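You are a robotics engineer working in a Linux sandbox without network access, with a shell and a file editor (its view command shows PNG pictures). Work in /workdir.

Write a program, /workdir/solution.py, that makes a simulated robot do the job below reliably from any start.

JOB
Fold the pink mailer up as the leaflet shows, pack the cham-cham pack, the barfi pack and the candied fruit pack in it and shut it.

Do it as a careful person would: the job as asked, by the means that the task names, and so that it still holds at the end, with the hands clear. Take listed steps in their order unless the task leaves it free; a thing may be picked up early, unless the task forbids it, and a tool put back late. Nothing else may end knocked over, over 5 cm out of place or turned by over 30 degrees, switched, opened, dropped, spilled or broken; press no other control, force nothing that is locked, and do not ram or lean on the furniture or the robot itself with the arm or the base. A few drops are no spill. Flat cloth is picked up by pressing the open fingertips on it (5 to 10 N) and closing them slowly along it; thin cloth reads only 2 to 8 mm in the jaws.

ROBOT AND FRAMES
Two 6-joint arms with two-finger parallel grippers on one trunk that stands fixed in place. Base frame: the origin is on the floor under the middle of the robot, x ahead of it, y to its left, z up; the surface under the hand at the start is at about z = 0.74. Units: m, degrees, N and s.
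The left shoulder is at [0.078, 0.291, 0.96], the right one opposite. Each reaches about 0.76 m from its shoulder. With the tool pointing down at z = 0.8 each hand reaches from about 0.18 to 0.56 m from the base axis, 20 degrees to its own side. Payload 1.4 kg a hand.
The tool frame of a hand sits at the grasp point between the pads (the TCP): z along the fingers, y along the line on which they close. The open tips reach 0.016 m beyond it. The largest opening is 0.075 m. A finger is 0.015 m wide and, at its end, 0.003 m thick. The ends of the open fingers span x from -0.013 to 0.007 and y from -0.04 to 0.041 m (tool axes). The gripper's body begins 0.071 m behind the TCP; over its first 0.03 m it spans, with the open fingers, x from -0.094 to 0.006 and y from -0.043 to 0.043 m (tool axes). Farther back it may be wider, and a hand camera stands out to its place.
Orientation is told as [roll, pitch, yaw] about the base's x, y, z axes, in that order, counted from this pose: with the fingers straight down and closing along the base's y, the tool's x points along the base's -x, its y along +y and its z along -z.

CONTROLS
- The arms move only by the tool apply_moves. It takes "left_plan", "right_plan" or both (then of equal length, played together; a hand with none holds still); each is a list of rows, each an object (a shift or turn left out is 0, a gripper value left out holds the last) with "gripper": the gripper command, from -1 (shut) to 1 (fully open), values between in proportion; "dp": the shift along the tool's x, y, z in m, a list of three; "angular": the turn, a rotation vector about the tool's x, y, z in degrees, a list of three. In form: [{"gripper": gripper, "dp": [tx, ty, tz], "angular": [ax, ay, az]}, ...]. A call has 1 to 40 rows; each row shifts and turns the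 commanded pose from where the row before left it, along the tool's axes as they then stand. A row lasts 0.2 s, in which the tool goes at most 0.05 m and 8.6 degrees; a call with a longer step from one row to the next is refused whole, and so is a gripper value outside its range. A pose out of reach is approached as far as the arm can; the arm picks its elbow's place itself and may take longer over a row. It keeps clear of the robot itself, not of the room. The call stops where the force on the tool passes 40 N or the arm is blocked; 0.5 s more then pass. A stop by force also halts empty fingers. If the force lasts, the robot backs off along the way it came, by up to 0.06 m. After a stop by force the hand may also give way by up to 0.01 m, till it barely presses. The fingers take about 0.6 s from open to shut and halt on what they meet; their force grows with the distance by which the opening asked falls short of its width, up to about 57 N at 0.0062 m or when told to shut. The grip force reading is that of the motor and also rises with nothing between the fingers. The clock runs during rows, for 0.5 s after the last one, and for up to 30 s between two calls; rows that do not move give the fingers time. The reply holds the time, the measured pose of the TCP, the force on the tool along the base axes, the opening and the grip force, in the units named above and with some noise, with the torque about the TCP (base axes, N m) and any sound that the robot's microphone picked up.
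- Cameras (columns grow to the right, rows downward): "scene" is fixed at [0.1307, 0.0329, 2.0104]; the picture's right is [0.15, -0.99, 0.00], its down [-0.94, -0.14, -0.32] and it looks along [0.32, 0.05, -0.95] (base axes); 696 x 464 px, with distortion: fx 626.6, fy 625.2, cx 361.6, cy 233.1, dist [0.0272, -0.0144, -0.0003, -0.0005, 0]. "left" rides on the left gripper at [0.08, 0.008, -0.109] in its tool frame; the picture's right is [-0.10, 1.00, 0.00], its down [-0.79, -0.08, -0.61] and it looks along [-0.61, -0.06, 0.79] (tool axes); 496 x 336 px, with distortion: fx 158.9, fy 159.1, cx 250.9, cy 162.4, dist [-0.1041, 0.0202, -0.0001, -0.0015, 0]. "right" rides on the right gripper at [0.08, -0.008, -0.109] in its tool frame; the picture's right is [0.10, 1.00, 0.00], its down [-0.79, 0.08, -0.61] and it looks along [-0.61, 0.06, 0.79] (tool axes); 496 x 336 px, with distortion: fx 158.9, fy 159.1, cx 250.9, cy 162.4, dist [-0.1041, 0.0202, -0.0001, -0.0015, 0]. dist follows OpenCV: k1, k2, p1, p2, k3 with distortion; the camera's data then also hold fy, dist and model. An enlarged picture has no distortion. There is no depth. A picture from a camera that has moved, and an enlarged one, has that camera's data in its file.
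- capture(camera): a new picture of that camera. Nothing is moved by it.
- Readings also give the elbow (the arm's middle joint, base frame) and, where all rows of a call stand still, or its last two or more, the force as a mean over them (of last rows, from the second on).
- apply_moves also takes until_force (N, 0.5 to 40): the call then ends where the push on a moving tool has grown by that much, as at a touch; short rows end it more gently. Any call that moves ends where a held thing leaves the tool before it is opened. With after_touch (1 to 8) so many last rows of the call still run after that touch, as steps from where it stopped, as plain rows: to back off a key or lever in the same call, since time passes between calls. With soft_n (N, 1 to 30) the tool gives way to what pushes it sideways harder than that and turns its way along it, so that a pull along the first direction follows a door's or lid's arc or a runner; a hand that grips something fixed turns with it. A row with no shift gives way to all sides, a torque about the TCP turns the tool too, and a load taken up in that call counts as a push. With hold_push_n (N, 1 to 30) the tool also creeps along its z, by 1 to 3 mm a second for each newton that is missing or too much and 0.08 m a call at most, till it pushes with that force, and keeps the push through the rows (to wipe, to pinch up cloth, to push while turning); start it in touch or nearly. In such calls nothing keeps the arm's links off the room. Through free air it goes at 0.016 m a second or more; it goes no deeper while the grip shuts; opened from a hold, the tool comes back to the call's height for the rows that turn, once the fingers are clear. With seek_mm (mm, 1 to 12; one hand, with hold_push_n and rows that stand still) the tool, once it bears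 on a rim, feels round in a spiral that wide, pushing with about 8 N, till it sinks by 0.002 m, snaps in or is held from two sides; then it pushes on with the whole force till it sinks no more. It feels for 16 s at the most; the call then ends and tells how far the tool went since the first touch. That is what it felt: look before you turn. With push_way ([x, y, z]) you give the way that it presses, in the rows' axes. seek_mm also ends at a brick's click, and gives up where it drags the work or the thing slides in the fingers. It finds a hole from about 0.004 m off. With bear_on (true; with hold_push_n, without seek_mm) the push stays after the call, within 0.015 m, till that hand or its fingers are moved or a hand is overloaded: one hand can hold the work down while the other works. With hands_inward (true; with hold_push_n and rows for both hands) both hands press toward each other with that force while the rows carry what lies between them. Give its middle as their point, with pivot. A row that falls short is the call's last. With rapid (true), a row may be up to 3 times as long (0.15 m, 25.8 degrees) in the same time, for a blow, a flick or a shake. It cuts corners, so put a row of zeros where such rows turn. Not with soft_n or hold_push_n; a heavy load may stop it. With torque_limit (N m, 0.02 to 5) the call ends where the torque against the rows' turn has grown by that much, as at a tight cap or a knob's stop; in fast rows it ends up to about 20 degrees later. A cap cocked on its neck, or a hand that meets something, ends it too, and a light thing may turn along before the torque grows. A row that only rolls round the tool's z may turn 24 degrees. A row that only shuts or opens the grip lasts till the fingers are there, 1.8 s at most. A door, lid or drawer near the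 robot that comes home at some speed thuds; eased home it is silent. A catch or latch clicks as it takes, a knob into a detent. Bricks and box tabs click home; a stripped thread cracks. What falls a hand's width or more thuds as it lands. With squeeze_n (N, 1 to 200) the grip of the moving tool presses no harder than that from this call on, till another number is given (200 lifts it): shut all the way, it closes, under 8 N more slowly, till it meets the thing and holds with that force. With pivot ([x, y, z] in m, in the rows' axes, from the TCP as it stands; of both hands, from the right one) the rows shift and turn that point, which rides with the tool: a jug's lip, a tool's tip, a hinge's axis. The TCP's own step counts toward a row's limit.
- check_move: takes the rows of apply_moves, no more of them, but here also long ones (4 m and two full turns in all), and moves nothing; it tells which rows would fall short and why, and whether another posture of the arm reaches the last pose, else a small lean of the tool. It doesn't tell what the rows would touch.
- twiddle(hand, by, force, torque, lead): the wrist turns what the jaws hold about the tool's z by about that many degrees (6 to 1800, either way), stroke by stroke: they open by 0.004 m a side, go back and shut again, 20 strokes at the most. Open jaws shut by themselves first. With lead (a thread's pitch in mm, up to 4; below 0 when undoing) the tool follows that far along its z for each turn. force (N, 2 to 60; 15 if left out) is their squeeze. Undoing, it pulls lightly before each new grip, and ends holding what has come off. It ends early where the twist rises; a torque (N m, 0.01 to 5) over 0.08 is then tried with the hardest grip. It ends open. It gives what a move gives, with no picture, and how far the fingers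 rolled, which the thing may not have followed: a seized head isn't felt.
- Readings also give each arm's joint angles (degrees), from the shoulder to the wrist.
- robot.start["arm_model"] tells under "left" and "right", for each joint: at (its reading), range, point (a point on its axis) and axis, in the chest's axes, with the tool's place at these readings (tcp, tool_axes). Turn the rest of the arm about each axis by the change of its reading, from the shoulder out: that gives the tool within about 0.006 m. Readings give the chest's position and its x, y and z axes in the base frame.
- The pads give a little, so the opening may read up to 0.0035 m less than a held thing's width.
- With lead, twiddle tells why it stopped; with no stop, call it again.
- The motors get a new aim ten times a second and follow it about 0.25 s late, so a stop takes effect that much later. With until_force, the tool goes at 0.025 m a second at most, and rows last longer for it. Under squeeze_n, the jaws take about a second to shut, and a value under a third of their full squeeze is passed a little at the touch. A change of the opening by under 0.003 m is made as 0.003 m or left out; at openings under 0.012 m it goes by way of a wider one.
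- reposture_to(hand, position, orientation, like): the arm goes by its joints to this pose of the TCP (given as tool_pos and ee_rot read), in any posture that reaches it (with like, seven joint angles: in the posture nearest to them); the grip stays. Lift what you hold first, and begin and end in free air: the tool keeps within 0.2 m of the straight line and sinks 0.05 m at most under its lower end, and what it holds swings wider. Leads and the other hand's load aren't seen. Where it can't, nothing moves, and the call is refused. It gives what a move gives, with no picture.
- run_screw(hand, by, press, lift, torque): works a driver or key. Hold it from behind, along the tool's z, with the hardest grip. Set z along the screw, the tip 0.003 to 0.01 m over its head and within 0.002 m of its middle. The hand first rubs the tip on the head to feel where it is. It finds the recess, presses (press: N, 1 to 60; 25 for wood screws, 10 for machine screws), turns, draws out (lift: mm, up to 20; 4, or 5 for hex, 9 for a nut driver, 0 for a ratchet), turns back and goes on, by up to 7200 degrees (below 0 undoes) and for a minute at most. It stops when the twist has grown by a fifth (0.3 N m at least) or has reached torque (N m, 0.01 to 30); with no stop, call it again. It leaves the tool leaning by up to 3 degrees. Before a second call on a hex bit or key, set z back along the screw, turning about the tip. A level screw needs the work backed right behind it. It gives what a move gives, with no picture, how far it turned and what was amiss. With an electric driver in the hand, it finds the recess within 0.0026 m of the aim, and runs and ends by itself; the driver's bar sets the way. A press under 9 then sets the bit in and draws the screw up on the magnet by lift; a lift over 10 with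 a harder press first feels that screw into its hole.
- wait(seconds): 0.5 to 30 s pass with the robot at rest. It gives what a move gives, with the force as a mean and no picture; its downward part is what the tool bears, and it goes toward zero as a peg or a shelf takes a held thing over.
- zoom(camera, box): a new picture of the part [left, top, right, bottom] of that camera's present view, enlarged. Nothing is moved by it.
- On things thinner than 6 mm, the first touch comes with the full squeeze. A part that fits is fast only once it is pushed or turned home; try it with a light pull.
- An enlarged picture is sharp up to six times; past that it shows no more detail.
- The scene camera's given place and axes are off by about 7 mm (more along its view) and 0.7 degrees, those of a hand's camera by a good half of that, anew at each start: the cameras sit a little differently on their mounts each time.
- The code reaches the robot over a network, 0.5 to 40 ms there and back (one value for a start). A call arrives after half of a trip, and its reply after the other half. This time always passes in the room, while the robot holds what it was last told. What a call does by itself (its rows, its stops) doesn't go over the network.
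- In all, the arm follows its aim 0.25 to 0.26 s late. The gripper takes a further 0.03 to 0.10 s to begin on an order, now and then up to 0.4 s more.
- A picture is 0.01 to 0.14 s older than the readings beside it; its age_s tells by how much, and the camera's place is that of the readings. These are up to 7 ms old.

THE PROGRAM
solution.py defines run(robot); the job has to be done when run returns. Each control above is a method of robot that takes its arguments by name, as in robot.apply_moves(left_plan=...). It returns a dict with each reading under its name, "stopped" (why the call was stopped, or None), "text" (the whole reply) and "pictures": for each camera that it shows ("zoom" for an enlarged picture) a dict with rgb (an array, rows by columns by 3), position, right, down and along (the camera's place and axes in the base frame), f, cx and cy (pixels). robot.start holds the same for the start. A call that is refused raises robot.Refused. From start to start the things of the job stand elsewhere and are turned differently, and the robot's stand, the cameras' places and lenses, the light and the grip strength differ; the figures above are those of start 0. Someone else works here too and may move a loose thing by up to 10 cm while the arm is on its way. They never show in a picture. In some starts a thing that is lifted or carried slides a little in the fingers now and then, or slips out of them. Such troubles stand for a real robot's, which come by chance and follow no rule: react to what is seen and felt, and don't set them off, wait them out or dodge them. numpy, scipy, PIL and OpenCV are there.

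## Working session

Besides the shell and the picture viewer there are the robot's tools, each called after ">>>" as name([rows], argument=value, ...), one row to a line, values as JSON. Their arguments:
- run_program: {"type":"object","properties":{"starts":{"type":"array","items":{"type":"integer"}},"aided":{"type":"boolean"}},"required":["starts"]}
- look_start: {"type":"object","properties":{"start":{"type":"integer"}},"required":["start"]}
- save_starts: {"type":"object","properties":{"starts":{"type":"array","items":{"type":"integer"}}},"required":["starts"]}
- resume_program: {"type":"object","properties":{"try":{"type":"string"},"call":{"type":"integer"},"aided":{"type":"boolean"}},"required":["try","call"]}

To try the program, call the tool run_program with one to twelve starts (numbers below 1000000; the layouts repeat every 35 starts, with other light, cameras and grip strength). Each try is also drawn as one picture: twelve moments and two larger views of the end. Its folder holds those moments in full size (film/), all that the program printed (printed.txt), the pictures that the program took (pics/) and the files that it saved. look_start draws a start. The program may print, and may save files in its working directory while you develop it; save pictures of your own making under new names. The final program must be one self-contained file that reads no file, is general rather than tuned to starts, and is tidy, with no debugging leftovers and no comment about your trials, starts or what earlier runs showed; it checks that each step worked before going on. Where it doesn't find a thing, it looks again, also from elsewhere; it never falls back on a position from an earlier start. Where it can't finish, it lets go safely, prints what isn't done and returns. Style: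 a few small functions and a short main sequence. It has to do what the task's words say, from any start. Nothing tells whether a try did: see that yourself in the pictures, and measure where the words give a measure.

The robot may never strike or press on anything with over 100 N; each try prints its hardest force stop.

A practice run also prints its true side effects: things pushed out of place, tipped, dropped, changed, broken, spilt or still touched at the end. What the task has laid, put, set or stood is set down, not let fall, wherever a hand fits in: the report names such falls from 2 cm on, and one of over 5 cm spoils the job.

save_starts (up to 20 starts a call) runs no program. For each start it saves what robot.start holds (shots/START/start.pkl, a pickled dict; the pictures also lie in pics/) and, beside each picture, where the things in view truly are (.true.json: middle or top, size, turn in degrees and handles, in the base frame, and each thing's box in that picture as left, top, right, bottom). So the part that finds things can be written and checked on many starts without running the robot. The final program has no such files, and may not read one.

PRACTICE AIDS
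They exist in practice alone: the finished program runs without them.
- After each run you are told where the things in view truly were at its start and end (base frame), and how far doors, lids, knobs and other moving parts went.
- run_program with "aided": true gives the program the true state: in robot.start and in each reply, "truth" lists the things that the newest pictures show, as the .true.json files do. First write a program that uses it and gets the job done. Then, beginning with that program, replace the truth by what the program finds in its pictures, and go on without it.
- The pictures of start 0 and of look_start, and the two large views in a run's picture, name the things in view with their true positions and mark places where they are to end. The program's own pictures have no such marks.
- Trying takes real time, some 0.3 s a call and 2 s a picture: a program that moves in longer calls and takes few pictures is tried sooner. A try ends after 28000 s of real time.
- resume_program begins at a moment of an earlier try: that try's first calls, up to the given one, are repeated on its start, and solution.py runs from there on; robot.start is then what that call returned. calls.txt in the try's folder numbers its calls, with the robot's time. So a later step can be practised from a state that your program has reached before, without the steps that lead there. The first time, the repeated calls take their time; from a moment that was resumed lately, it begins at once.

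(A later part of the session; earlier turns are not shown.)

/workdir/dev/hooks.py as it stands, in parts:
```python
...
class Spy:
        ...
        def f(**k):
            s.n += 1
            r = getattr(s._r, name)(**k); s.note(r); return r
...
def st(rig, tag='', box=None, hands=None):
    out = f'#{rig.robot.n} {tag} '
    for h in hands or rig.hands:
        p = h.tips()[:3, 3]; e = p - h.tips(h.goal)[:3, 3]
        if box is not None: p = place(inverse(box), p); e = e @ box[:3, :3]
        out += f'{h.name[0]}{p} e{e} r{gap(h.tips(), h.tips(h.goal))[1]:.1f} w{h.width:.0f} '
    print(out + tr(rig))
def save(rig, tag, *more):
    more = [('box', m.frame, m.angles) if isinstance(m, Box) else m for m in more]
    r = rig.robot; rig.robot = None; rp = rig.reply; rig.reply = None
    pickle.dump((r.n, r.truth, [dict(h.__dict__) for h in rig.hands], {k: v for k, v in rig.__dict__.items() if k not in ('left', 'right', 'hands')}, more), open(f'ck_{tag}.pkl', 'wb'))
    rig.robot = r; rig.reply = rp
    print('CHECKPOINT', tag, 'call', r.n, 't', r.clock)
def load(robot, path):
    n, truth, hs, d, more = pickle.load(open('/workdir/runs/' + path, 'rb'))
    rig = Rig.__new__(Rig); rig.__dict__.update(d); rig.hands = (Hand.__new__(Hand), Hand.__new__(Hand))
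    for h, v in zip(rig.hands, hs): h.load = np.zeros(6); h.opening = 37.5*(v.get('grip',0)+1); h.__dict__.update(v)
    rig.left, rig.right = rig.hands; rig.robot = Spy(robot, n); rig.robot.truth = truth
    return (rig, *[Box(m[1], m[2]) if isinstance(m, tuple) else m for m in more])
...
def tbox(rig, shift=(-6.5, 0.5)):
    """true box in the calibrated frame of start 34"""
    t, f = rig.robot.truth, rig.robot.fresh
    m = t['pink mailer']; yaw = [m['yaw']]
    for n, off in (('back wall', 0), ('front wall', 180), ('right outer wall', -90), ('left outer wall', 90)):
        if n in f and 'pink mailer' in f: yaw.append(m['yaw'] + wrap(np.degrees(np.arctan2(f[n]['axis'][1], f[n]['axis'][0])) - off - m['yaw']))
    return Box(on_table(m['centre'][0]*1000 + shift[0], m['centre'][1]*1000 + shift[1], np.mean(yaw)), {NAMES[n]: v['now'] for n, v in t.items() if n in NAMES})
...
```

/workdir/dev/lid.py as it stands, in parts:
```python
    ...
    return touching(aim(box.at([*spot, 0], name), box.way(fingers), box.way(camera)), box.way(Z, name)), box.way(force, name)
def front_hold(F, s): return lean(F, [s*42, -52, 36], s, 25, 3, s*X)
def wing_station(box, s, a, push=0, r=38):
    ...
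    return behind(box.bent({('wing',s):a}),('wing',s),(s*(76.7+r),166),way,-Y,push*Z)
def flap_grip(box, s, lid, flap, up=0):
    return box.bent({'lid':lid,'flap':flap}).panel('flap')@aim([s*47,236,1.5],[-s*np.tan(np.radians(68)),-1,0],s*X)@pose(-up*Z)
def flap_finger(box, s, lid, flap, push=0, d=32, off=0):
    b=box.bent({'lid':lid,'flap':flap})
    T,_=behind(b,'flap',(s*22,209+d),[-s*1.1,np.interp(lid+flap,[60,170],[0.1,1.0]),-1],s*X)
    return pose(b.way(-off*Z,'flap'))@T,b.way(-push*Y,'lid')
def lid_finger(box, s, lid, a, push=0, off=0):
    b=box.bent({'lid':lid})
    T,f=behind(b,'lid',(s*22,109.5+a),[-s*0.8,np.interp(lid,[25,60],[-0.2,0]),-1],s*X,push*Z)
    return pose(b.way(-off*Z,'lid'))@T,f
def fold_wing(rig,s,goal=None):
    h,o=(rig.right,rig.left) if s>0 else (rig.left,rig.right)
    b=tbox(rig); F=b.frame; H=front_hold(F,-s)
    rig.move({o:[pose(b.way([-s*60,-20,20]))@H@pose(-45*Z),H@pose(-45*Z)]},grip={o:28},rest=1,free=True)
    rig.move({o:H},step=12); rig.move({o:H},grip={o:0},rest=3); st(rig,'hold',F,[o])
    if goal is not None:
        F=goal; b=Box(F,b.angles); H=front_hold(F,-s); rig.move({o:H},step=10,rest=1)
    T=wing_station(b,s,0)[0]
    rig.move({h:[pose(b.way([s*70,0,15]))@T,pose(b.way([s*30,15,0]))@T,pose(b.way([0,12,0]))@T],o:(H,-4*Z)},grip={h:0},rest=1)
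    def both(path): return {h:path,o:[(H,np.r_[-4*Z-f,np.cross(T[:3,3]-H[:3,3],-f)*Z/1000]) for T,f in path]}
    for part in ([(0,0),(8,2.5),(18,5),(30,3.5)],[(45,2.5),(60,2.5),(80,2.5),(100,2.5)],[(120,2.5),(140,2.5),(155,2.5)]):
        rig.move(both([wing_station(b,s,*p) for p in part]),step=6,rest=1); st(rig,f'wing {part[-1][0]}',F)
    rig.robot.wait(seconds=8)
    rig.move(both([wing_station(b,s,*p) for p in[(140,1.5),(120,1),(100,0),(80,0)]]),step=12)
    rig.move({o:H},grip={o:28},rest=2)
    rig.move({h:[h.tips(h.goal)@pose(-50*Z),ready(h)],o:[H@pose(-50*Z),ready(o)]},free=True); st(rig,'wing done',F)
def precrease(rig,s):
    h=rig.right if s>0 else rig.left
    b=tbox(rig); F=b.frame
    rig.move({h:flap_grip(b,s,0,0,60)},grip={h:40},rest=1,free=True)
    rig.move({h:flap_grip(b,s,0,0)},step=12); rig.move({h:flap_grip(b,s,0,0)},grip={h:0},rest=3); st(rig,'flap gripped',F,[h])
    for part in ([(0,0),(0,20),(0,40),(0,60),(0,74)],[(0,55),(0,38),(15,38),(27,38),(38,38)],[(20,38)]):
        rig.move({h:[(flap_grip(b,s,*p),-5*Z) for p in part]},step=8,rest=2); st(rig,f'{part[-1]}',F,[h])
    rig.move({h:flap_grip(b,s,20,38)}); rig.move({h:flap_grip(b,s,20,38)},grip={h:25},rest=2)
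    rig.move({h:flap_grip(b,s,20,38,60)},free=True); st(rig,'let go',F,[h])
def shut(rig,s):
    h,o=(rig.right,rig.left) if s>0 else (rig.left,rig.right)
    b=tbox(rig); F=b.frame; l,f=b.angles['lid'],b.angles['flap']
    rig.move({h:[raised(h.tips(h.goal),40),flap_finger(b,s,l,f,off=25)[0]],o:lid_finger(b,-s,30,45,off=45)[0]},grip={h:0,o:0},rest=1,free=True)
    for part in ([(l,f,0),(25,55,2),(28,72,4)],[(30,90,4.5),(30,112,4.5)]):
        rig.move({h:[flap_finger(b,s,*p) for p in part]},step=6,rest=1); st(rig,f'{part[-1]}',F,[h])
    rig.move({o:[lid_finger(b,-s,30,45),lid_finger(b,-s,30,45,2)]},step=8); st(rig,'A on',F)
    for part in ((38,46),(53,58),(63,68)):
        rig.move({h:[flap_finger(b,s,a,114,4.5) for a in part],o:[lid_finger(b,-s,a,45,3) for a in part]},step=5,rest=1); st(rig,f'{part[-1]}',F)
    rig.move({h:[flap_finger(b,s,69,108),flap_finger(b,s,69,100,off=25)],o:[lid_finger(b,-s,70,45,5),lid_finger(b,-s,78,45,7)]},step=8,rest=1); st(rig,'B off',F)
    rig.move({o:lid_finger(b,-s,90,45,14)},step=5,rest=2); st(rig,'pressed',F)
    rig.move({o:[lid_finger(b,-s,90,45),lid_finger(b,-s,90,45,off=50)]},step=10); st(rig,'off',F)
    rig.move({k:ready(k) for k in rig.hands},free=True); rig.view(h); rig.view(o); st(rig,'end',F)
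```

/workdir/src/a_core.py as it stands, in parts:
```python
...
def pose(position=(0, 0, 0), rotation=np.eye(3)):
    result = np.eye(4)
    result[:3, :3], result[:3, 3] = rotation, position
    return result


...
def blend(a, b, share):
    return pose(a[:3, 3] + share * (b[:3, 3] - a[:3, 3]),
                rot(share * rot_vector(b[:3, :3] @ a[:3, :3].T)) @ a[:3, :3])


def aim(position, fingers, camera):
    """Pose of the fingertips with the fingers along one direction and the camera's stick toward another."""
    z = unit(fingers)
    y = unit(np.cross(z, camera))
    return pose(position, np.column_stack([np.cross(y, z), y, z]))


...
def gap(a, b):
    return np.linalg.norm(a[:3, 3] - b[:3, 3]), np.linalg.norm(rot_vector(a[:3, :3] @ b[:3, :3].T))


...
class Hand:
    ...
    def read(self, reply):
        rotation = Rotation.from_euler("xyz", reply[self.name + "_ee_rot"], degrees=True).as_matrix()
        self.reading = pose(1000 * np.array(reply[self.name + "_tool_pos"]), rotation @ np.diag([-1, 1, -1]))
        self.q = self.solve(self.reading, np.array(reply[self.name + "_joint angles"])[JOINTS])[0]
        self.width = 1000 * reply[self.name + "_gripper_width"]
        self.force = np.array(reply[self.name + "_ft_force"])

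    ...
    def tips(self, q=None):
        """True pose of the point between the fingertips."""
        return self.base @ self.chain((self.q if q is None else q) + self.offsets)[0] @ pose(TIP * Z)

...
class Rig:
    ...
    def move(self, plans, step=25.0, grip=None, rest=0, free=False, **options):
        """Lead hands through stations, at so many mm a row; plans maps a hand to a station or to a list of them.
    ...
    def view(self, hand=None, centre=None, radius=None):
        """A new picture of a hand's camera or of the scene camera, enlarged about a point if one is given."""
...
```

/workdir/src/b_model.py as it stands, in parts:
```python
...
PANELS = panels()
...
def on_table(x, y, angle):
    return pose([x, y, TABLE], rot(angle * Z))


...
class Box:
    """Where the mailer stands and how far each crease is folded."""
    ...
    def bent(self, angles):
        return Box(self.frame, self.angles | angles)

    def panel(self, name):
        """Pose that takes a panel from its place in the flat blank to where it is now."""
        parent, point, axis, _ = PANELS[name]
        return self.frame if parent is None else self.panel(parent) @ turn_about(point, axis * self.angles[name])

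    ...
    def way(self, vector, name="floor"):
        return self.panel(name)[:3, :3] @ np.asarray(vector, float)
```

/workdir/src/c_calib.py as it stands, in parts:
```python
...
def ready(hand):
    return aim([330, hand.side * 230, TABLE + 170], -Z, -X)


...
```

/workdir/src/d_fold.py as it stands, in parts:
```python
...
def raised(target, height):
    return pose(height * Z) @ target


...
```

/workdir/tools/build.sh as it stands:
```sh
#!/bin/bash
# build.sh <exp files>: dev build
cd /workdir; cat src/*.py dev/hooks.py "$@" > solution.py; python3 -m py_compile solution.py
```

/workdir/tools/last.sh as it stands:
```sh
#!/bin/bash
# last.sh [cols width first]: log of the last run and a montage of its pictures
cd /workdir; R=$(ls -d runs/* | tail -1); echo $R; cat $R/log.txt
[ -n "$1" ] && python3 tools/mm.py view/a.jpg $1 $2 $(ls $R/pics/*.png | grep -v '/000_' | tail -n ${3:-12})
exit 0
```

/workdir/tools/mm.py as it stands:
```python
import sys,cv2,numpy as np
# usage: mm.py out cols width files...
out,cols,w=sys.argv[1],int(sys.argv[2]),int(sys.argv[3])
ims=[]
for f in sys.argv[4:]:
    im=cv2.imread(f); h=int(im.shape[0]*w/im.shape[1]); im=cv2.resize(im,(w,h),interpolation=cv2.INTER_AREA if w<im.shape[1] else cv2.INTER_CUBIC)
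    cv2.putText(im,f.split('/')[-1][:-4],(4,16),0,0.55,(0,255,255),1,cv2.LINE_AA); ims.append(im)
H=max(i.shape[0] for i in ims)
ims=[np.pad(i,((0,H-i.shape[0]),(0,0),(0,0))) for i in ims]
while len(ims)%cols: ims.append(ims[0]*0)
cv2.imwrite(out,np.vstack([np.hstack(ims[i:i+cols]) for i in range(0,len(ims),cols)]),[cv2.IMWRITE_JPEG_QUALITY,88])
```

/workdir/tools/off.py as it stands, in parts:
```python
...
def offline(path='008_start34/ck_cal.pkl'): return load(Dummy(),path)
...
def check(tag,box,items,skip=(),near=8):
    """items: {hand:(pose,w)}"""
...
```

```bash
cd /workdir
python3 - <<'E'
s=open('dev/lid.py').read()
a,b=s.index('def front_hold'),s.index('def flap_grip')
s=s[:a]+'''def wing_grip(box, s, a, up=0):
    return box.bent({('wing',s):a}).panel(('wing',s))@aim([s*108,167,1.5],[-s,-0.8,0],-Y)@pose(-up*Z)
def pinch(box, s, u, front, opening):
    return box.frame@aim([s*u,front+opening/2,116],[-s,0,-0.8],-Z),(),opening
'''+s[b:]
a,b=s.index('def fold_wing'),s.index('def precrease')
s=s[:a]+'''def fold_wings(rig,G):
    b=tbox(rig); g=Box(G,b.angles|{'lid':0})
    both=lambda f: {h:f(-h.side) for h in rig.hands}; grip=lambda w: dict.fromkeys(rig.hands,w)
    rig.move(both(lambda s:wing_grip(b,s,0,50)),grip=grip(40),rest=1,free=True)
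    rig.move(both(lambda s:wing_grip(b,s,0)),step=12); rig.move(both(lambda s:wing_grip(b,s,0)),grip=grip(0),rest=3); st(rig,'gripped',b.frame)
    rig.move(both(lambda s:[wing_grip(Box(blend(b.frame,G,a/80),b.angles|{'lid':0}),s,a) for a in range(10,81,10)]),step=10,rest=2); st(rig,'80',G)
    rig.robot.wait(seconds=4)
    rig.move(both(lambda s:[wing_grip(g,s,a) for a in(65,46)]),step=15); rig.move(both(lambda s:wing_grip(g,s,46)),grip=grip(24),rest=2)
    rig.move(both(lambda s:[wing_grip(g,s,46,40),pinch(g,s,135,26,32)]),rest=1,free=True); st(rig,'open',G)
    for part in ([(105,26,32),(90,24,34),(76,22,36)],[(62,22,35),(50,24,32)]):
        rig.move(both(lambda s:[pinch(g,s,*p) for p in part]),step=6,rest=1); st(rig,f'{part[-1]}',G)
    rig.move(both(lambda s:[pinch(g,s,48,45,9)]),step=4,rest=2); st(rig,'pinched',G)
    rig.robot.wait(seconds=1)
    rig.move(both(lambda s:[pinch(g,s,50,24,32),pinch(g,s,76,22,36),pinch(g,s,130,22,36)]),step=10,free=True); st(rig,'off',G)
'''+s[b:]
s=s.replace("np.radians(68)","np.radians(55)").replace("(0,74)],[(0,55),(0,38),(15,38),(27,38),(38,38)],[(20,38)]","(0,72)],[(0,55),(0,36),(15,36),(27,34),(37,32)],[(18,36)]").replace("20,38","18,36")
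open('dev/lid.py','w').write(s)
E
cat > dev/e34.py <<'E'
def exp(robot):
    rig,b=load(robot,'048_start34/ck_packed.pkl'); L,R=rig.hands
    fold_wings(rig,on_table(440,0,-90)); save(rig,'wings')
    rig.move({L:ready(L)},free=True); rig.view(L)
    precrease(rig,1); save(rig,'creased')
    shut(rig,1)
E
cat > /tmp/o1.py <<'E'
exec(open('/workdir/tools/off.py').read()); exec(open('/workdir/dev/lid.py').read())
rig,b=offline('046_start34/ck_sides.pkl'); L,R=rig.hands
for x0 in (440,):
  b=Box(on_table(x0,0,-90),{n:90. for n in PANELS if n not in('floor','lid','flap',('wing',1),('wing',-1))}); F=b.frame; W=b.way
  for a in (0,40,80):
    check(f'wing {a}',b.bent({('wing',1):a,('wing',-1):a}),{h:(wing_grip(b,-h.side,a),3) for h in rig.hands},near=6,skip=[('wing',1),('wing',-1)])
  for p in ((135,26,32),(76,22,36),(50,24,32),(48,45,9)):
    check(f'pinch {p}',b,{h:(pinch(b,-h.side,*p)[0],p[2]) for h in rig.hands},near=1.4,skip=[('wing',1),('wing',-1)])
  b=b.bent({('wing',1):90,('wing',-1):90})
  check('lid',b.bent({'lid':30}),{L:(lid_finger(b,-1,30,45,off=45)[0],0)},near=4)
  check('flap',b.bent({'lid':68,'flap':114}),{R:(flap_finger(b,1,68,114,off=25)[0],0)},near=4)
  for l,f in((0,0),(0,72),(37,32)): check('grip',b.bent({'lid':l,'flap':f}),{R:(flap_grip(b,1,l,f),0)},near=4,skip=['flap'])
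E
python3 /tmp/o1.py; tools/build.sh dev/pack.py dev/lid.py dev/e34.py
```

```text
wing 0: l[10, 40, 84, 43, 40, -76] r[11, 40, 84, 43, 40, -77] hands carriage/carriage 202
wing 40: l[19, 19, 122, -9, 66, -24] r[19, 19, 122, -9, 66, -24] hands carriage/carriage 143
wing 80: l[35, 18, 124, -11, 109, 13] r[35, 18, 124, -11, 109, 13] hands body/body 82
pinch (135, 26, 32): l[7, 38, 87, 46, 39, -82] r[8, 38, 87, 45, 39, -82] hands carriage/carriage 256
pinch (76, 22, 36): l[15, 38, 88, 36, 41, -70] r[15, 38, 88, 35, 41, -70] hands carriage/carriage 138
pinch (50, 24, 32): l[18, 39, 87, 32, 42, -65] r[19, 39, 87, 32, 42, -66] hands carriage/carriage 86
pinch (48, 45, 9): l[18, 41, 83, 34, 42, -65] lid:finger1 flap:finger1 r[18, 41, 83, 34, 42, -66] lid:finger1 flap:finger1 hands carriage/carriage 82
lid: l[23, 68, 25, 77, 51, -63]
flap: r[48, 25, 147, -49, 90, -61] trunk x169
grip: r[17, 36, 76, 44, 39, -65]
grip: r[26, 26, 144, -70, 60, -84]
grip: r[32, 25, 156, -79, 66, -81] trunk x174
```

>>> resume_program(try="048_start34", call=231, aided=true)

```text
start 34: the program ran to its end; ended at 546 s after 37 calls; force stops 0; side effects: none; picture: runs/050_start34/film.png
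truly, at the start (base frame, m): pink mailer middle [0.412, -0.018, 0.741], turned -97.0 degrees; cham-cham pack middle [0.368, -0.308, 0.752], turned -166.0 degrees; pink mailer inside top [0.416, -0.018, 0.743], turned -97.0 degrees; barfi pack middle [0.47, 0.261, 0.75], turned 16.0 degrees; candied fruit pack middle [0.538, -0.327, 0.75], turned 36.0 degrees; pink mailer left front ear middle [0.347, 0.099, 0.741], turned to -0.0 degrees (shut 90.0, open 0.0); pink mailer front wall middle [0.333, -0.007, 0.741], turned to 0.0 degrees (shut 90.0, open 0.0); pink mailer left outer wall middle [0.427, 0.099, 0.741], turned to -0.0 degrees (shut 90.0, open 0.0); pink mailer left wall top middle [0.431, 0.131, 0.741], turned to -0.0 degrees (shut 90.0, open 0.0); pink mailer left inner wall middle [0.435, 0.162, 0.741], turned to -0.0 degrees (shut 90.0, open 0.0); pink mailer right front ear middle [0.321, -0.114, 0.741], turned to -0.0 degrees (shut 90.0, open 0.0); pink mailer left back ear middle [0.504, 0.079, 0.741], turned to 0.0 degrees (shut 90.0, open 0.0); pink mailer right inner wall middle [0.39, -0.197, 0.741], turned to -0.0 degrees (shut 90.0, open 0.0); pink mailer right wall top middle [0.394, -0.166, 0.741], turned to -0.0 degrees (shut 90.0, open 0.0); pink mailer right outer wall middle [0.398, -0.134, 0.741], turned to -0.0 degrees (shut 90.0, open 0.0); pink mailer back wall middle [0.492, -0.028, 0.741], turned to -0.0 degrees (shut 90.0, open 0.0)
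truly, at the end (base frame, m): pink mailer middle [0.436, -0.068, 0.741], turned -113.0 degrees; cham-cham pack middle [0.445, -0.079, 0.755], turned -113.0 degrees; barfi pack middle [0.452, -0.052, 0.777], turned -115.0 degrees; candied fruit pack middle [0.426, -0.104, 0.777], turned 157.0 degrees; pink mailer right lid wing middle [0.425, -0.164, 0.846], turned to 42.0 degrees (shut 90.0, open 0.0); pink mailer right wall top middle [0.402, -0.147, 0.799], turned to 94.8 degrees (shut 90.0, open 0.0); pink mailer right outer wall middle [0.401, -0.15, 0.771], turned to 89.5 degrees (shut 90.0, open 0.0); pink mailer tuck flap middle [0.449, -0.074, 0.915], turned to 35.2 degrees (shut 90.0, open 0.0); pink mailer right inner wall middle [0.404, -0.143, 0.771], turned to 84.4 degrees (shut 90.0, open 0.0); pink mailer lid middle [0.474, -0.085, 0.849], turned to 10.1 degrees (shut 90.0, open 0.0); pink mailer front wall middle [0.389, -0.048, 0.77], turned to 89.5 degrees (shut 90.0, open 0.0); steel leg sleeve middle [0.372, -0.427, 0.773], turned -90.0 degrees; pink mailer back wall middle [0.483, -0.089, 0.771], turned to 90.8 degrees (shut 90.0, open 0.0); brass pillar sleeve middle [0.424, -0.427, 0.789], turned -90.0 degrees; pink mailer left wall top middle [0.47, 0.01, 0.799], turned to 94.8 degrees (shut 90.0, open 0.0); pink mailer left lid wing middle [0.497, 0.005, 0.846], turned to 46.1 degrees (shut 90.0, open 0.0)
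truly, parts that move: pink mailer left front ear turns from 90 (shut) to 0 (open) degrees: -0 at the start, -0 to -0 on the way, -0 at the end; pink mailer front wall turns from 90 (shut) to 0 (open) degrees: 0 at the start, 0 to 89.5 on the way, 89.5 at the end; pink mailer left outer wall turns from 90 (shut) to 0 (open) degrees: -0 at the start, -0 to 89.5 on the way, 89.5 at the end; pink mailer left wall top turns from 90 (shut) to 0 (open) degrees: -0 at the start, -0 to 95.2 on the way, 94.8 at the end; pink mailer left inner wall turns from 90 (shut) to 0 (open) degrees: -0 at the start, -0 to 86.3 on the way, 84.4 at the end; pink mailer right front ear turns from 90 (shut) to 0 (open) degrees: -0 at the start, -0 to -0 on the way, -0 at the end; pink mailer left back ear turns from 90 (shut) to 0 (open) degrees: 0 at the start, 0 to 0 on the way, 0 at the end; pink mailer right inner wall turns from 90 (shut) to 0 (open) degrees: -0 at the start, -0 to 89 on the way, 84.4 at the end
```

```bash
cd /workdir; tools/last.sh 3 600 3 | sed -E 's/ (lbe|lfe|rbe|rfe|li|lo|lt|ri|ro|rt)[0-9]+//g'
```

```text
runs/050_start34
#234 gripped l[-107.6   53.3  118.1] e[0.4 0.3 1.1] r0.4 w2 r[106.5  52.  116.6] e[-1.5 -1.  -0.4] r0.4 w2 [387 6 741 y-90 t0] B90
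#235 80 l[-83.8  23.6 119.7] e[-1.6  1.7  2.4] r0.9 w2 r[ 82.1  20.2 118.1] e[-0.  -1.7  0.8] r0.3 w2 [445 3 741 y-92 t0] B89 lw82 rw78
#239 open l[-135.2   41.8  116.1] e[-0.2 -0.2  0.1] r0.4 w31 r[135.   40.4 115.5] e[ 0.  -1.6 -0.5] r0.2 w33 [446 3 741 y-92 t0] B90 lw46 rw44
#240 (76, 22, 36) l[-82.   43.6 116.2] e[-6.   3.6  0.2] r1.6 w37 r[ 81.   41.9 115.8] e[ 5.   1.9 -0.2] r1.2 w36 [423 1 741 y-91 t0] B91 F89 lw46 L4 rw44
#241 (50, 24, 32) l[-74.9  47.4 107.9] e[-24.9   7.4  -8.1] r4.7 w31 r[ 74.8  46.1 111.9] e[24.8  6.1 -4.1] r4.3 w33 [422 0 741 y-90 t0] B91 F89 lw46 L2 rw44
#242 pinched l[-69.3  54.6 110.3] e[-21.3   5.1  -5.7] r3.5 w10 r[ 69.4  53.1 112.2] e[21.4  3.6 -3.8] r3.6 w10 [421 0 742 y-90 t1] B90 F90 lw46 L-2 rw44 T3
#244 off l[-131.2   39.2  115.8] e[-1.2 -0.8 -0.2] r0.2 w36 r[130.5  40.8 114.9] e[ 0.5  0.8 -1.1] r0.4 w36 [411 -1 741 y-90 t0] B90 F90 lw46 L2 rw43 T-1
CHECKPOINT wings call 244 t 496.3
#249 flap gripped r[ 47.2  50.4 186.3] e[0.2 0.2 0.3] r0.5 w2 [410 -1 741 y-90 t0] B90 F90 lw46 rw43 T-1
#250 (0, 72) r[ 48.6  24.6 169.1] e[ 1.6 -0.   2. ] r0.2 w2 [410 -1 743 y-90 t2] B90 F90 lw46 L2 rw43 T72
#251 (37, 32) r[ 47.8 -28.5 158.9] e[ 0.8  6.1 10.9] r2.4 w2 [409 0 742 y-91 t0] B91 F90 lw45 L26 rw42 T44
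#252 (18, 36) r[ 49.6  -1.5 172.3] e[2.6 0.7 2.6] r0.6 w2 [409 0 742 y-91 t0] B91 F90 lw45 L14 rw42 T40
#255 let go r[ 95.6 -29.  194.8] e[-0.6  1.3  5.2] r0.5 w25 [408 0 742 y-90 t0] B91 F90 lw45 L11 rw42 T35
CHECKPOINT creased call 255 t 518.0
#257 (28, 72, 4) r[ 31.1 -31.2 134. ] e[ 13.3  -2.1 -12.7] r3.9 w0 [438 -60 742 y-114 t0] F90 lw58 L16 rw42 T35
#258 (30, 112, 4.5) r[ 34.  -31.9 102.8] e[ 16.5  -6.  -18.8] r5.1 w0 [438 -60 742 y-114 t0] F90 lw58 L16 rw42 T35
#259 A on l[-18.6  23.4 100.7] e[-1.3 -8.1 -1.3] r2.0 w0 r[ 34.  -32.1 102.7] e[ 16.5  -6.3 -18.9] r5.1 w0 [438 -63 742 y-114 t0] F90 lw46 L9 rw42 T36
#260 46 l[-22.5  -0.8  82.3] e[ -5.2 -22.1 -12.5] r5.7 w0 r[ 31.6 -37.7  89.4] e[14.2  1.  -9.1] r3.8 w0 [436 -68 741 y-113 t0] F90 lw46 L10 rw42 T35
#261 58 l[-24.1  -5.   73.9] e[ -6.8 -20.1 -13.7] r5.2 w0 r[ 28.6 -39.   78.2] e[11.4  5.7 -1.7] r3.0 w0 [436 -68 741 y-113 t0] B91 F90 lw46 L10 T35
#262 68 l[-25.1  -5.4  66. ] e[ -7.8 -16.7 -14.7] r4.7 w0 r[ 25.7 -36.7  68.7] e[ 8.4 10.1  4.9] r3.3 w0 [436 -68 741 y-113 t0] B91 F90 lw46 L10 T35
#263 B off l[-36.  -21.2  43. ] e[-18.7 -30.  -30.2] r9.0 w0 r[ 17.6 -81.5  67.5] e[ 0.4 -2.4  0.3] r0.4 w0 [436 -68 741 y-113 t0] B91 F90 lw46 L10 T35
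#264 pressed l[-57.6 -35.6  13. ] e[-40.2 -40.7 -50.9] r14.0 w0 r[ 17.6 -81.6  67.4] e[ 0.4 -2.5  0.2] r0.4 w0 [436 -68 741 y-113 t0] F90 lw46 L10 rw42 T35
#265 off l[-16.3   5.8 112.3] e[ 1.1  1.6 -1.5] r0.8 w0 r[ 17.6 -81.7  67.5] e[ 0.4 -2.6  0.3] r0.4 w0 [436 -68 741 y-113 t0] B91 F90 lw46 L10 T35
#268 end l[-228.1  -70.4  168.1] e[ 1.4  1.1 -1.9] r0.3 w0 r[229.9 -72.  171.9] e[-0.6 -0.5  1.9] r0.2 w0 [436 -68 741 y-113 t0] B91 F90 L10 rw42 T35
real 161.84 cpu 1.06
```

```bash
cd /workdir
python3 - <<'E'
s=open('dev/lid.py').read()
a,b=s.index("    rig.robot.wait(seconds=4)"),s.index("    for part in ([(105,26,32)")
s=s[:a]+'''    for t in (1,-1):
        rig.move(both(lambda s:[wing_grip(g,s,90+s*t*a) for a in((0,14,28) if t>0 else(-14,0,14,28))]),step=12,rest=1); st(rig,'118',G)
        rig.robot.wait(seconds=7)
    rig.move(both(lambda s:[wing_grip(g,s,a) for a in((65,70) if s>0 else(95,70))]),step=15); rig.move(both(lambda s:wing_grip(g,s,70)),grip=grip(24),rest=2)
    rig.move(both(lambda s:[wing_grip(g,s,70,35),pose(g.way([s*35,0,0]))@wing_grip(g,s,60,35),pinch(g,s,120,20,38)]),rest=1,free=True); st(rig,'open',G)
'''+s[b:]
s=s.replace("([(105,26,32),(90,24,34),(76,22,36)],[(62,22,35),(50,24,32)])","([(92,20,38),(76,20,38)],[(62,21,36),(50,24,32)])")
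s=s.replace("pinch(g,s,76,22,36),pinch(g,s,130,22,36)","pinch(g,s,76,20,38),pinch(g,s,120,20,38)")
s=s.replace("""    for part in ([(0,0),(0,20),(0,40),(0,60),(0,72)],[(0,55),(0,36),(15,36),(27,34),(37,32)],[(18,36)]):
        rig.move({h:[(flap_grip(b,s,*p),-5*Z) for p in part]},step=8,rest=2); st(rig,f'{part[-1]}',F,[h])
""","""    for part,push,hold in (([(0,0),(0,20),(0,40),(0,60),(0,72)],0,6),([(0,55),(0,40),(15,38),(27,34),(37,32)],1.5,0),([(18,40)],0,0)):
        rig.move({h:[(flap_grip(b,s,*p),-5*Z+b.bent({'lid':p[0]}).way((push-p[0]/20*(push>0))*Z,'lid')) for p in part]},step=8,rest=2); st(rig,f'{part[-1]}',F,[h])
        if hold: rig.robot.wait(seconds=hold)
""").replace("18,36","18,40").replace("(push-p[0]/20*(push>0))*Z","push*Z")
s=s.replace("[raised(h.tips(h.goal),40),flap_finger(b,s,l,f,off=25)[0]]","[raised(h.tips(h.goal),35),flap_finger(b,s,l,f,off=30)[0]]")
open('dev/lid.py','w').write(s)
E
cat > dev/e34.py <<'E'
def exp(robot):
    rig,b=load(robot,'048_start34/ck_packed.pkl'); L,R=rig.hands
    fold_wings(rig,on_table(435,0,-90)); save(rig,'wings')
    rig.move({L:ready(L)},free=True); rig.view(L)
    if min(tbox(rig).angles['wing',s] for s in(1,-1))<80: return
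    precrease(rig,1); save(rig,'creased')
    shut(rig,1)
E
cat > /tmp/o1.py <<'E'
exec(open('/workdir/tools/off.py').read()); exec(open('/workdir/dev/lid.py').read())
rig,b=offline('046_start34/ck_sides.pkl'); L,R=rig.hands
b=Box(on_table(435,0,-90),{n:90. for n in PANELS if n not in('floor','lid','flap',('wing',1),('wing',-1))}); F=b.frame; W=b.way
for a in (0,14,28,36):
    check(f'wing {a}',b.bent({('wing',1):90+a,('wing',-1):90-a}),{h:(wing_grip(b,-h.side,90-h.side*a),3) for h in rig.hands},near=6,skip=[('wing',1),('wing',-1)])
E
python3 /tmp/o1.py; tools/build.sh dev/pack.py dev/lid.py dev/e34.py
```

```text
wing 0: l[39, 20, 120, -5, 119, 24] r[39, 20, 120, -5, 120, 24] hands wrist/wrist 29
wing 14: l[34, 17, 126, -13, 105, 10] r[43, 25, 110, 10, 131, 40] hands wrist/wrist 29
wing 28: l[28, 16, 128, -16, 90, -3] r[45, 34, 94, 31, 138, 60] hands body/wrist 13
wing 36: l[24, 16, 128, -15, 81, -10] r[46, 40, 83, 45, 141, 73] hands body/wrist 11
```

>>> resume_program(try="048_start34", call=231, aided=true)

```text
start 34: the program ran to its end; ended at 568 s after 41 calls; force stops 0; side effects: none; picture: runs/051_start34/film.png
truly, at the start (base frame, m): pink mailer middle [0.412, -0.018, 0.741], turned -97.0 degrees; cham-cham pack middle [0.368, -0.308, 0.752], turned -166.0 degrees; pink mailer inside top [0.416, -0.018, 0.743], turned -97.0 degrees; barfi pack middle [0.47, 0.261, 0.75], turned 16.0 degrees; candied fruit pack middle [0.538, -0.327, 0.75], turned 36.0 degrees; pink mailer left front ear middle [0.347, 0.099, 0.741], turned to -0.0 degrees (shut 90.0, open 0.0); pink mailer front wall middle [0.333, -0.007, 0.741], turned to 0.0 degrees (shut 90.0, open 0.0); pink mailer left outer wall middle [0.427, 0.099, 0.741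], turned to -0.0 degrees (shut 90.0, open 0.0); pink mailer left wall top middle [0.431, 0.131, 0.741], turned to -0.0 degrees (shut 90.0, open 0.0); pink mailer left inner wall middle [0.435, 0.162, 0.741], turned to -0.0 degrees (shut 90.0, open 0.0); pink mailer right front ear middle [0.321, -0.114, 0.741], turned to -0.0 degrees (shut 90.0, open 0.0); pink mailer left back ear middle [0.504, 0.079, 0.741], turned to 0.0 degrees (shut 90.0, open 0.0); pink mailer right inner wall middle [0.39, -0.197, 0.741], turned to -0.0 degrees (shut 90.0, open 0.0); pink mailer right wall top middle [0.394, -0.166, 0.741], turned to -0.0 degrees (shut 90.0, open 0.0); pink mailer right outer wall middle [0.398, -0.134, 0.741], turned to -0.0 degrees (shut 90.0, open 0.0); pink mailer back wall middle [0.492, -0.028, 0.741], turned to -0.0 degrees (shut 90.0, open 0.0)
truly, at the end (base frame, m): pink mailer middle [0.451, -0.076, 0.741], turned -102.0 degrees; cham-cham pack middle [0.459, -0.083, 0.755], turned -102.0 degrees; pink mailer inside top [0.454, -0.076, 0.743], turned -102.0 degrees; barfi pack middle [0.46, -0.054, 0.777], turned -102.0 degrees; candied fruit pack middle [0.446, -0.109, 0.777], turned 168.0 degrees; pink mailer right lid wing middle [0.454, -0.154, 0.844], turned to 94.1 degrees (shut 90.0, open 0.0); pink mailer right wall top middle [0.432, -0.159, 0.8], turned to 90.1 degrees (shut 90.0, open 0.0); pink mailer right outer wall middle [0.432, -0.162, 0.771], turned to 89.5 degrees (shut 90.0, open 0.0); pink mailer tuck flap middle [0.462, -0.078, 0.915], turned to 34.5 degrees (shut 90.0, open 0.0); pink mailer right inner wall middle [0.433, -0.155, 0.771], turned to 89.2 degrees (shut 90.0, open 0.0); pink mailer lid middle [0.49, -0.084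, 0.848], turned to 11.1 degrees (shut 90.0, open 0.0); pink mailer front wall middle [0.4, -0.065, 0.77], turned to 89.4 degrees (shut 90.0, open 0.0); steel leg sleeve middle [0.372, -0.427, 0.773], turned -90.0 degrees; brass pillar sleeve middle [0.424, -0.427, 0.789], turned -90.0 degrees; pink mailer back wall middle [0.501, -0.086, 0.771], turned to 90.6 degrees (shut 90.0, open 0.0); pink mailer left lid wing middle [0.486, -0.005, 0.844], turned to 91.6 degrees (shut 90.0, open 0.0)
truly, parts that move: pink mailer left front ear turns from 90 (shut) to 0 (open) degrees: -0 at the start, -14.2 to 154.8 on the way, 89.4 at the end; pink mailer front wall turns from 90 (shut) to 0 (open) degrees: 0 at the start, 0 to 141.6 on the way, 89.4 at the end; pink mailer left outer wall turns from 90 (shut) to 0 (open) degrees: -0 at the start, -0 to 90.3 on the way, 89.5 at the end; pink mailer left wall top turns from 90 (shut) to 0 (open) degrees: -0 at the start, -0 to 98.1 on the way, 92.8 at the end; pink mailer left inner wall turns from 90 (shut) to 0 (open) degrees: -0 at the start, -0 to 110.7 on the way, 86.5 at the end; pink mailer right front ear turns from 90 (shut) to 0 (open) degrees: -0 at the start, -14.2 to 154.1 on the way, 89.4 at the end; pink mailer left back ear turns from 90 (shut) to 0 (open) degrees: 0 at the start, 0 to 160.2 on the way, 89.4 at the end; pink mailer right inner wall turns from 90 (shut) to 0 (open) degrees: -0 at the start, -0 to 111.9 on the way, 89.2 at the end
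```

```bash
cd /workdir; tools/last.sh 3 600 3 | sed -E 's/ (lbe|lfe|rbe|rfe|li|lo|lt|ri|ro|rt)[0-9]+//g'
```

```text
runs/051_start34
#234 gripped l[-107.6   53.   117.6] e[0.4 0.  0.6] r0.3 w2 r[107.8  51.8 115.2] e[-0.2 -1.2 -1.8] r0.5 w2 [387 6 741 y-90 t0] L-1
#235 80 l[-83.9  22.5 119.1] e[-1.8  0.7  1.7] r0.6 w2 r[ 82.8  21.  117.3] e[ 0.6 -0.9 -0.1] r0.3 w2 [441 2 741 y-91 t0] lw81 rw79
#236 118 l[-93.9  28.7 119.6] e[-2.5  3.6  2.3] r1.0 w2 r[ 63.5  24.2 117.6] e[ 1.5 -0.9  0.3] r0.5 w2 [442 2 742 y-92 t0] lw63 rw116
#238 118 l[-64.   25.3 119.9] e[-2.   0.2  2.6] r1.3 w2 r[ 92.4  27.4 118.4] e[1.  2.3 1.1] r0.8 w2 [442 1 742 y-90 t0] lw116 L-1 rw63
#242 open l[-120.7   41.7  115.8] e[-0.7  2.7 -0.2] r1.3 w39 r[119.9  38.4 115.9] e[-0.1 -0.6 -0.1] r0.1 w39 [442 -1 741 y-91 t0] lw68 rw68
#243 (76, 20, 38) l[-80.2  40.2 113.7] e[-4.2  1.2 -2.3] r1.1 w39 r[ 79.7  38.6 113.1] e[ 3.7 -0.4 -2.9] r1.2 w39 [442 -1 741 y-91 t0] lw92 rw97
#244 (50, 24, 32) l[-57.   39.3 112.8] e[-7.  -0.7 -3.2] r1.6 w32 r[ 57.3  39.6 112. ] e[ 7.3 -0.4 -4. ] r1.9 w32 [443 -1 741 y-90 t0] lw127 rw132
#245 pinched l[-54.9  49.  113.1] e[-6.9 -0.5 -2.9] r1.6 w9 r[ 54.8  48.8 111.7] e[ 6.8 -0.7 -4.3] r2.0 w8 [440 -2 741 y-91 t0] lw166 L-1 rw170
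#247 off l[-121.6   42.   116.9] e[-1.6  3.   0.9] r1.4 w38 r[119.8  40.9 116.5] e[-0.1  1.9  0.5] r0.5 w38 [441 -2 741 y-91 t0] lw92 rw94
CHECKPOINT wings call 247 t 511.9
#252 flap gripped r[ 46.9  51.5 183.2] e[-0.1 -1.3 -2.8] r0.5 w2 [441 -2 741 y-91 t0] B90 F90 lw92 L1 rw94 T-2
#253 (0, 72) r[ 48.2  27.2 168.3] e[1.2 0.3 0.8] r0.3 w2 [441 -2 742 y-90 t1] B90 F90 lw92 L2 rw94 T71
#255 (37, 32) r[ 47.3 -35.  150. ] e[ 0.3 -2.5  0.7] r0.1 w2 [440 -1 741 y-90 t0] B91 F90 lw92 L35 rw94 T33
#256 (18, 40) r[ 44.9  -7.1 163.5] e[-2.1 -6.2 -5.3] r1.5 w2 [446 4 741 y-89 t0] B91 F90 lw92 L26 rw94 T30
#259 let go r[ 95.3 -29.  190.6] e[-0.8  1.1  3.3] r0.8 w25 [444 3 741 y-89 t0] F90 lw92 L16 rw94 T34
CHECKPOINT creased call 259 t 539.9
#261 (28, 72, 4) r[ 21.7 -30.4 142.4] e[ 3.9 -1.5 -4.4] r1.5 w0 [462 -45 741 y-108 t0] F90 lw92 L31 rw94 T69
#262 (30, 112, 4.5) r[ 33.6 -32.5 100.3] e[ 16.2  -6.9 -21.4] r5.3 w0 [462 -45 741 y-108 t0] F90 lw84 L19 rw94 T41
#263 A on l[-16.9  37.3 117.2] e[ 0.4  5.6 15.1] r2.2 w0 r[ 33.6 -32.7 100.1] e[ 16.2  -7.1 -21.6] r5.3 w0 [449 -54 741 y-104 t0] F90 lw84 L28 rw94 T36
#264 46 l[-24.1   1.1  86.2] e[ -6.8 -20.3  -8.6] r4.9 w0 r[ 31.3 -38.6  87.2] e[ 14.   -0.1 -11.5] r3.8 w0 [445 -64 741 y-102 t0] F90 lw90 L18 rw94 T40
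#265 58 l[-26.6  -2.9  78.4] e[ -9.2 -18.1  -9.3] r5.0 w0 r[ 29.2 -39.   76.5] e[11.9  5.5 -3.5] r3.1 w0 [445 -64 741 y-102 t0] B91 F90 lw90 L22 rw94 T44
#266 68 l[-26.4  -4.9  72.8] e[ -9.1 -16.4  -7.9] r4.4 w0 r[ 26.4 -36.5  68.4] e[ 9.1 10.1  4.4] r3.5 w0 [445 -65 741 y-102 t0] B91 F90 lw90 L23 T49
#267 B off l[-35.9 -21.9  48.7] e[-18.6 -30.9 -24.6] r8.2 w0 r[ 14.7 -78.7  71. ] e[-2.5  0.3  3.5] r0.4 w0 [446 -69 741 y-101 t0] F89 lw90 L28 rw94 T58
#268 pressed l[-58.4 -39.7   7.8] e[-41.1 -45.  -56.2] r14.2 w0 r[ 14.7 -78.8  71. ] e[-2.5  0.2  3.5] r0.4 w0 [450 -75 741 y-102 t0] F89 lw90 L14 T41
#269 off l[-18.5   4.9 113.9] e[-1.2  0.5 -0.1] r0.8 w0 r[ 14.7 -79.   71. ] e[-2.5  0.   3.5] r0.4 w0 [451 -76 741 y-102 t0] F89 lw92 L11 T34
#272 end l[-229.2 -102.9  170.7] e[-1.4  1.8  0.7] r1.0 w0 r[ 231.8 -110.5  169.5] e[-0.4 -0.1 -0.5] r0.2 w0 [451 -76 741 y-102 t0] F89 L11 rw94 T34
real 194.72 cpu 2.02
```

```bash
cd /workdir
python3 - <<'E'
s=open('dev/lid.py').read()
s=s.replace("o:lid_finger(b,-s,30,45,off=45)[0]},grip","o:[pose(b.way([-s*140,0,20]))@(O:=lid_finger(b,-s,30,45,off=40)[0]),O]},grip")
s=s.replace("    for part in ([(l,f,0),(25,55,2)","    st(rig,'near',F)\n    for part in ([(l,f,0),(25,55,2)")
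s=s.replace("st(rig,f'{part[-1]}',F,[h])\n    rig.move({o:[lid_finger(b,-s,30,45),","st(rig,f'{part[-1]}',F,[h])\n    if gap(tbox(rig).frame,F)[0]>20: return\n    rig.move({o:[lid_finger(b,-s,30,45),")
open('dev/lid.py','w').write(s)
E
cat > dev/e35.py <<'E'
def exp(robot):
    rig,=load(robot,'051_start34/ck_creased.pkl'); L,R=rig.hands
    shut(rig,1)
E
cat > /tmp/o1.py <<'E'
exec(open('/workdir/tools/off.py').read()); exec(open('/workdir/dev/lid.py').read())
rig,=offline('051_start34/ck_creased.pkl'); L,R=rig.hands
b=tbox(rig); O=lid_finger(b,-1,30,45,off=40)[0]; P=pose(b.way([-140,0,20]))@O
for T in (ready(L),blend(ready(L),P,.5),P,blend(P,O,.5),O): check('L',b,{L:(T,0)},near=15)
E
python3 /tmp/o1.py; tools/build.sh dev/pack.py dev/lid.py dev/e35.py
```

```text
L: l[13, 13, 102, 64, 90, 10]
L: l[10, 24, 91, 57, 70, -33]
L: l[7, 51, 53, 78, 51, -82]
L: l[16, 54, 51, 71, 51, -71]
L: l[23, 60, 41, 68, 51, -62]
```

>>> resume_program(try="051_start34", call=259, aided=true)

```text
start 34: the program ran to its end; ended at 568 s after 13 calls; force stops 0; side effects: none; picture: runs/052_start34/film.png
truly, at the start (base frame, m): pink mailer middle [0.412, -0.018, 0.741], turned -97.0 degrees; cham-cham pack middle [0.368, -0.308, 0.752], turned -166.0 degrees; pink mailer inside top [0.416, -0.018, 0.743], turned -97.0 degrees; barfi pack middle [0.47, 0.261, 0.75], turned 16.0 degrees; candied fruit pack middle [0.538, -0.327, 0.75], turned 36.0 degrees; pink mailer left front ear middle [0.347, 0.099, 0.741], turned to -0.0 degrees (shut 90.0, open 0.0); pink mailer front wall middle [0.333, -0.007, 0.741], turned to 0.0 degrees (shut 90.0, open 0.0); pink mailer left outer wall middle [0.427, 0.099, 0.741], turned to -0.0 degrees (shut 90.0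, open 0.0); pink mailer left wall top middle [0.431, 0.131, 0.741], turned to -0.0 degrees (shut 90.0, open 0.0); pink mailer left inner wall middle [0.435, 0.162, 0.741], turned to -0.0 degrees (shut 90.0, open 0.0); pink mailer right front ear middle [0.321, -0.114, 0.741], turned to -0.0 degrees (shut 90.0, open 0.0); pink mailer left back ear middle [0.504, 0.079, 0.741], turned to 0.0 degrees (shut 90.0, open 0.0); pink mailer right inner wall middle [0.39, -0.197, 0.741], turned to -0.0 degrees (shut 90.0, open 0.0); pink mailer right wall top middle [0.394, -0.166, 0.741], turned to -0.0 degrees (shut 90.0, open 0.0); pink mailer right outer wall middle [0.398, -0.134, 0.741], turned to -0.0 degrees (shut 90.0, open 0.0); pink mailer back wall middle [0.492, -0.028, 0.741], turned to -0.0 degrees (shut 90.0, open 0.0)
truly, at the end (base frame, m): pink mailer middle [0.46, 0.004, 0.741], turned -85.0 degrees; cham-cham pack middle [0.469, -0.001, 0.755], turned -85.0 degrees; pink mailer inside top [0.464, 0.005, 0.743], turned -85.0 degrees; barfi pack middle [0.462, 0.028, 0.777], turned -86.0 degrees; candied fruit pack middle [0.464, -0.031, 0.777], turned -175.0 degrees; pink mailer left lid wing middle [0.451, 0.08, 0.813], turned to 91.9 degrees (shut 90.0, open 0.0); pink mailer left wall top middle [0.453, 0.089, 0.799], turned to 92.9 degrees (shut 90.0, open 0.0); pink mailer right lid wing middle [0.464, -0.071, 0.813], turned to 94.3 degrees (shut 90.0, open 0.0); pink mailer right wall top middle [0.467, -0.08, 0.8], turned to 90.2 degrees (shut 90.0, open 0.0); pink mailer left outer wall middle [0.452, 0.093, 0.771], turned to 89.5 degrees (shut 90.0, open 0.0); pink mailer left inner wall middle [0.453, 0.086, 0.771], turned to 86.4 degrees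 (shut 90.0, open 0.0); pink mailer tuck flap middle [0.405, 0.0, 0.858], turned to 39.2 degrees (shut 90.0, open 0.0); pink mailer right outer wall middle [0.467, -0.084, 0.771], turned to 89.5 degrees (shut 90.0, open 0.0); steel leg sleeve middle [0.372, -0.427, 0.773], turned -90.0 degrees; brass pillar sleeve middle [0.424, -0.427, 0.789], turned -90.0 degrees; pink mailer lid middle [0.47, 0.005, 0.829], turned to 51.9 degrees (shut 90.0, open 0.0)
truly, parts that move: pink mailer left front ear turns from 90 (shut) to 0 (open) degrees: -0 at the start, -0 to -0 on the way, -0 at the end; pink mailer front wall turns from 90 (shut) to 0 (open) degrees: 0 at the start, 0 to 90.1 on the way, 90.1 at the end; pink mailer left outer wall turns from 90 (shut) to 0 (open) degrees: -0 at the start, -0 to 89.5 on the way, 89.5 at the end; pink mailer left wall top turns from 90 (shut) to 0 (open) degrees: -0 at the start, -0 to 93 on the way, 92.9 at the end; pink mailer left inner wall turns from 90 (shut) to 0 (open) degrees: -0 at the start, -0 to 86.4 on the way, 86.4 at the end; pink mailer right front ear turns from 90 (shut) to 0 (open) degrees: -0 at the start, -0 to -0 on the way, -0 at the end; pink mailer left back ear turns from 90 (shut) to 0 (open) degrees: 0 at the start, 0 to 0 on the way, 0 at the end; pink mailer right inner wall turns from 90 (shut) to 0 (open) degrees: -0 at the start, -0 to 89.1 on the way, 89.1 at the end
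```

```bash
cd /workdir; tools/last.sh 3 600 3 | sed -E 's/ (lbe|lfe|rbe|rfe|li|lo|lt|ri|ro|rt)[0-9]+//g'
```

```text
runs/052_start34
#260 near l[-15.8  62.5 122.4] e[ 1.5 -3.4 -0.3] r1.1 w0 r[ 17.   18.1 201.8] e[-0.9 -0.4 -2.1] r0.2 w0 [444 3 741 y-89 t0] B91 F90 lw92 L16 rw94 T34
#261 (28, 72, 4) r[ 23.2 -21.4 148.4] e[5.4 7.5 1.6] r2.2 w0 [444 3 741 y-89 t0] B91 F90 lw92 L37 rw94 T42
#262 (30, 112, 4.5) r[ 25.4 -24.5 114.2] e[ 7.9  1.1 -7.5] r2.1 w0 [456 5 741 y-85 t0] B91 F90 lw92 L60 rw94 T40
#263 A on l[-19.8  19.2  99.4] e[ -2.5 -12.5  -2.7] r2.8 w0 r[ 25.5 -24.6 114.1] e[ 8.   1.  -7.6] r2.1 w0 [456 5 741 y-85 t0] B91 F90 lw92 L60 rw94 T40
#264 46 l[-22.5   1.5  86.8] e[ -5.2 -19.9  -8. ] r5.0 w0 r[ 25.7 -32.8  97.3] e[ 8.4  5.7 -1.4] r2.3 w0 [456 5 741 y-85 t0] B91 F90 lw92 L71 rw94 T40
#265 58 l[-24.6  -4.   76.4] e[ -7.3 -19.2 -11.3] r5.2 w0 r[ 26.3 -36.5  81.8] e[9.  8.  1.8] r2.9 w0 [457 5 741 y-85 t0] B91 F90 lw92 L80 rw94 T40
#266 68 l[-26.   -4.1  69.9] e[ -8.6 -15.7 -10.8] r4.3 w0 r[ 24.6 -35.4  72.7] e[ 7.3 11.2  8.7] r3.6 w0 [459 6 741 y-85 t0] B91 F90 lw92 L86 rw94 T38
#267 B off l[-26.2  -5.   67. ] e[ -8.9 -14.   -6.3] r4.2 w0 r[ 16.3 -80.3  68.1] e[-0.9 -1.3  0.7] r0.1 w0 [459 6 741 y-85 t0] B91 F90 lw92 L86 rw94 T31
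#268 pressed l[-27.1  -5.3  64.4] e[ -9.8 -10.6   0.5] r3.4 w0 r[ 16.3 -80.4  68.1] e[-0.9 -1.4  0.7] r0.1 w0 [459 6 741 y-85 t0] B91 F90 lw92 L87 rw94 T26
#269 off l[-16.8   4.2 115.1] e[ 0.5 -0.2  1.1] r0.3 w0 r[ 16.2 -80.5  68.3] e[-1.  -1.4  0.8] r0.0 w0 [460 5 741 y-85 t0] B91 F90 lw92 L76 rw94 T39
#272 end l[-229.6 -102.7  172.2] e[-1.9  2.2  2.2] r0.8 w0 r[ 231.3 -111.   169.1] e[-1.  -0.8 -0.9] r0.1 w0 [460 4 741 y-85 t0] lw92 L52 rw94 T39
real 36.13 cpu 0.94
```

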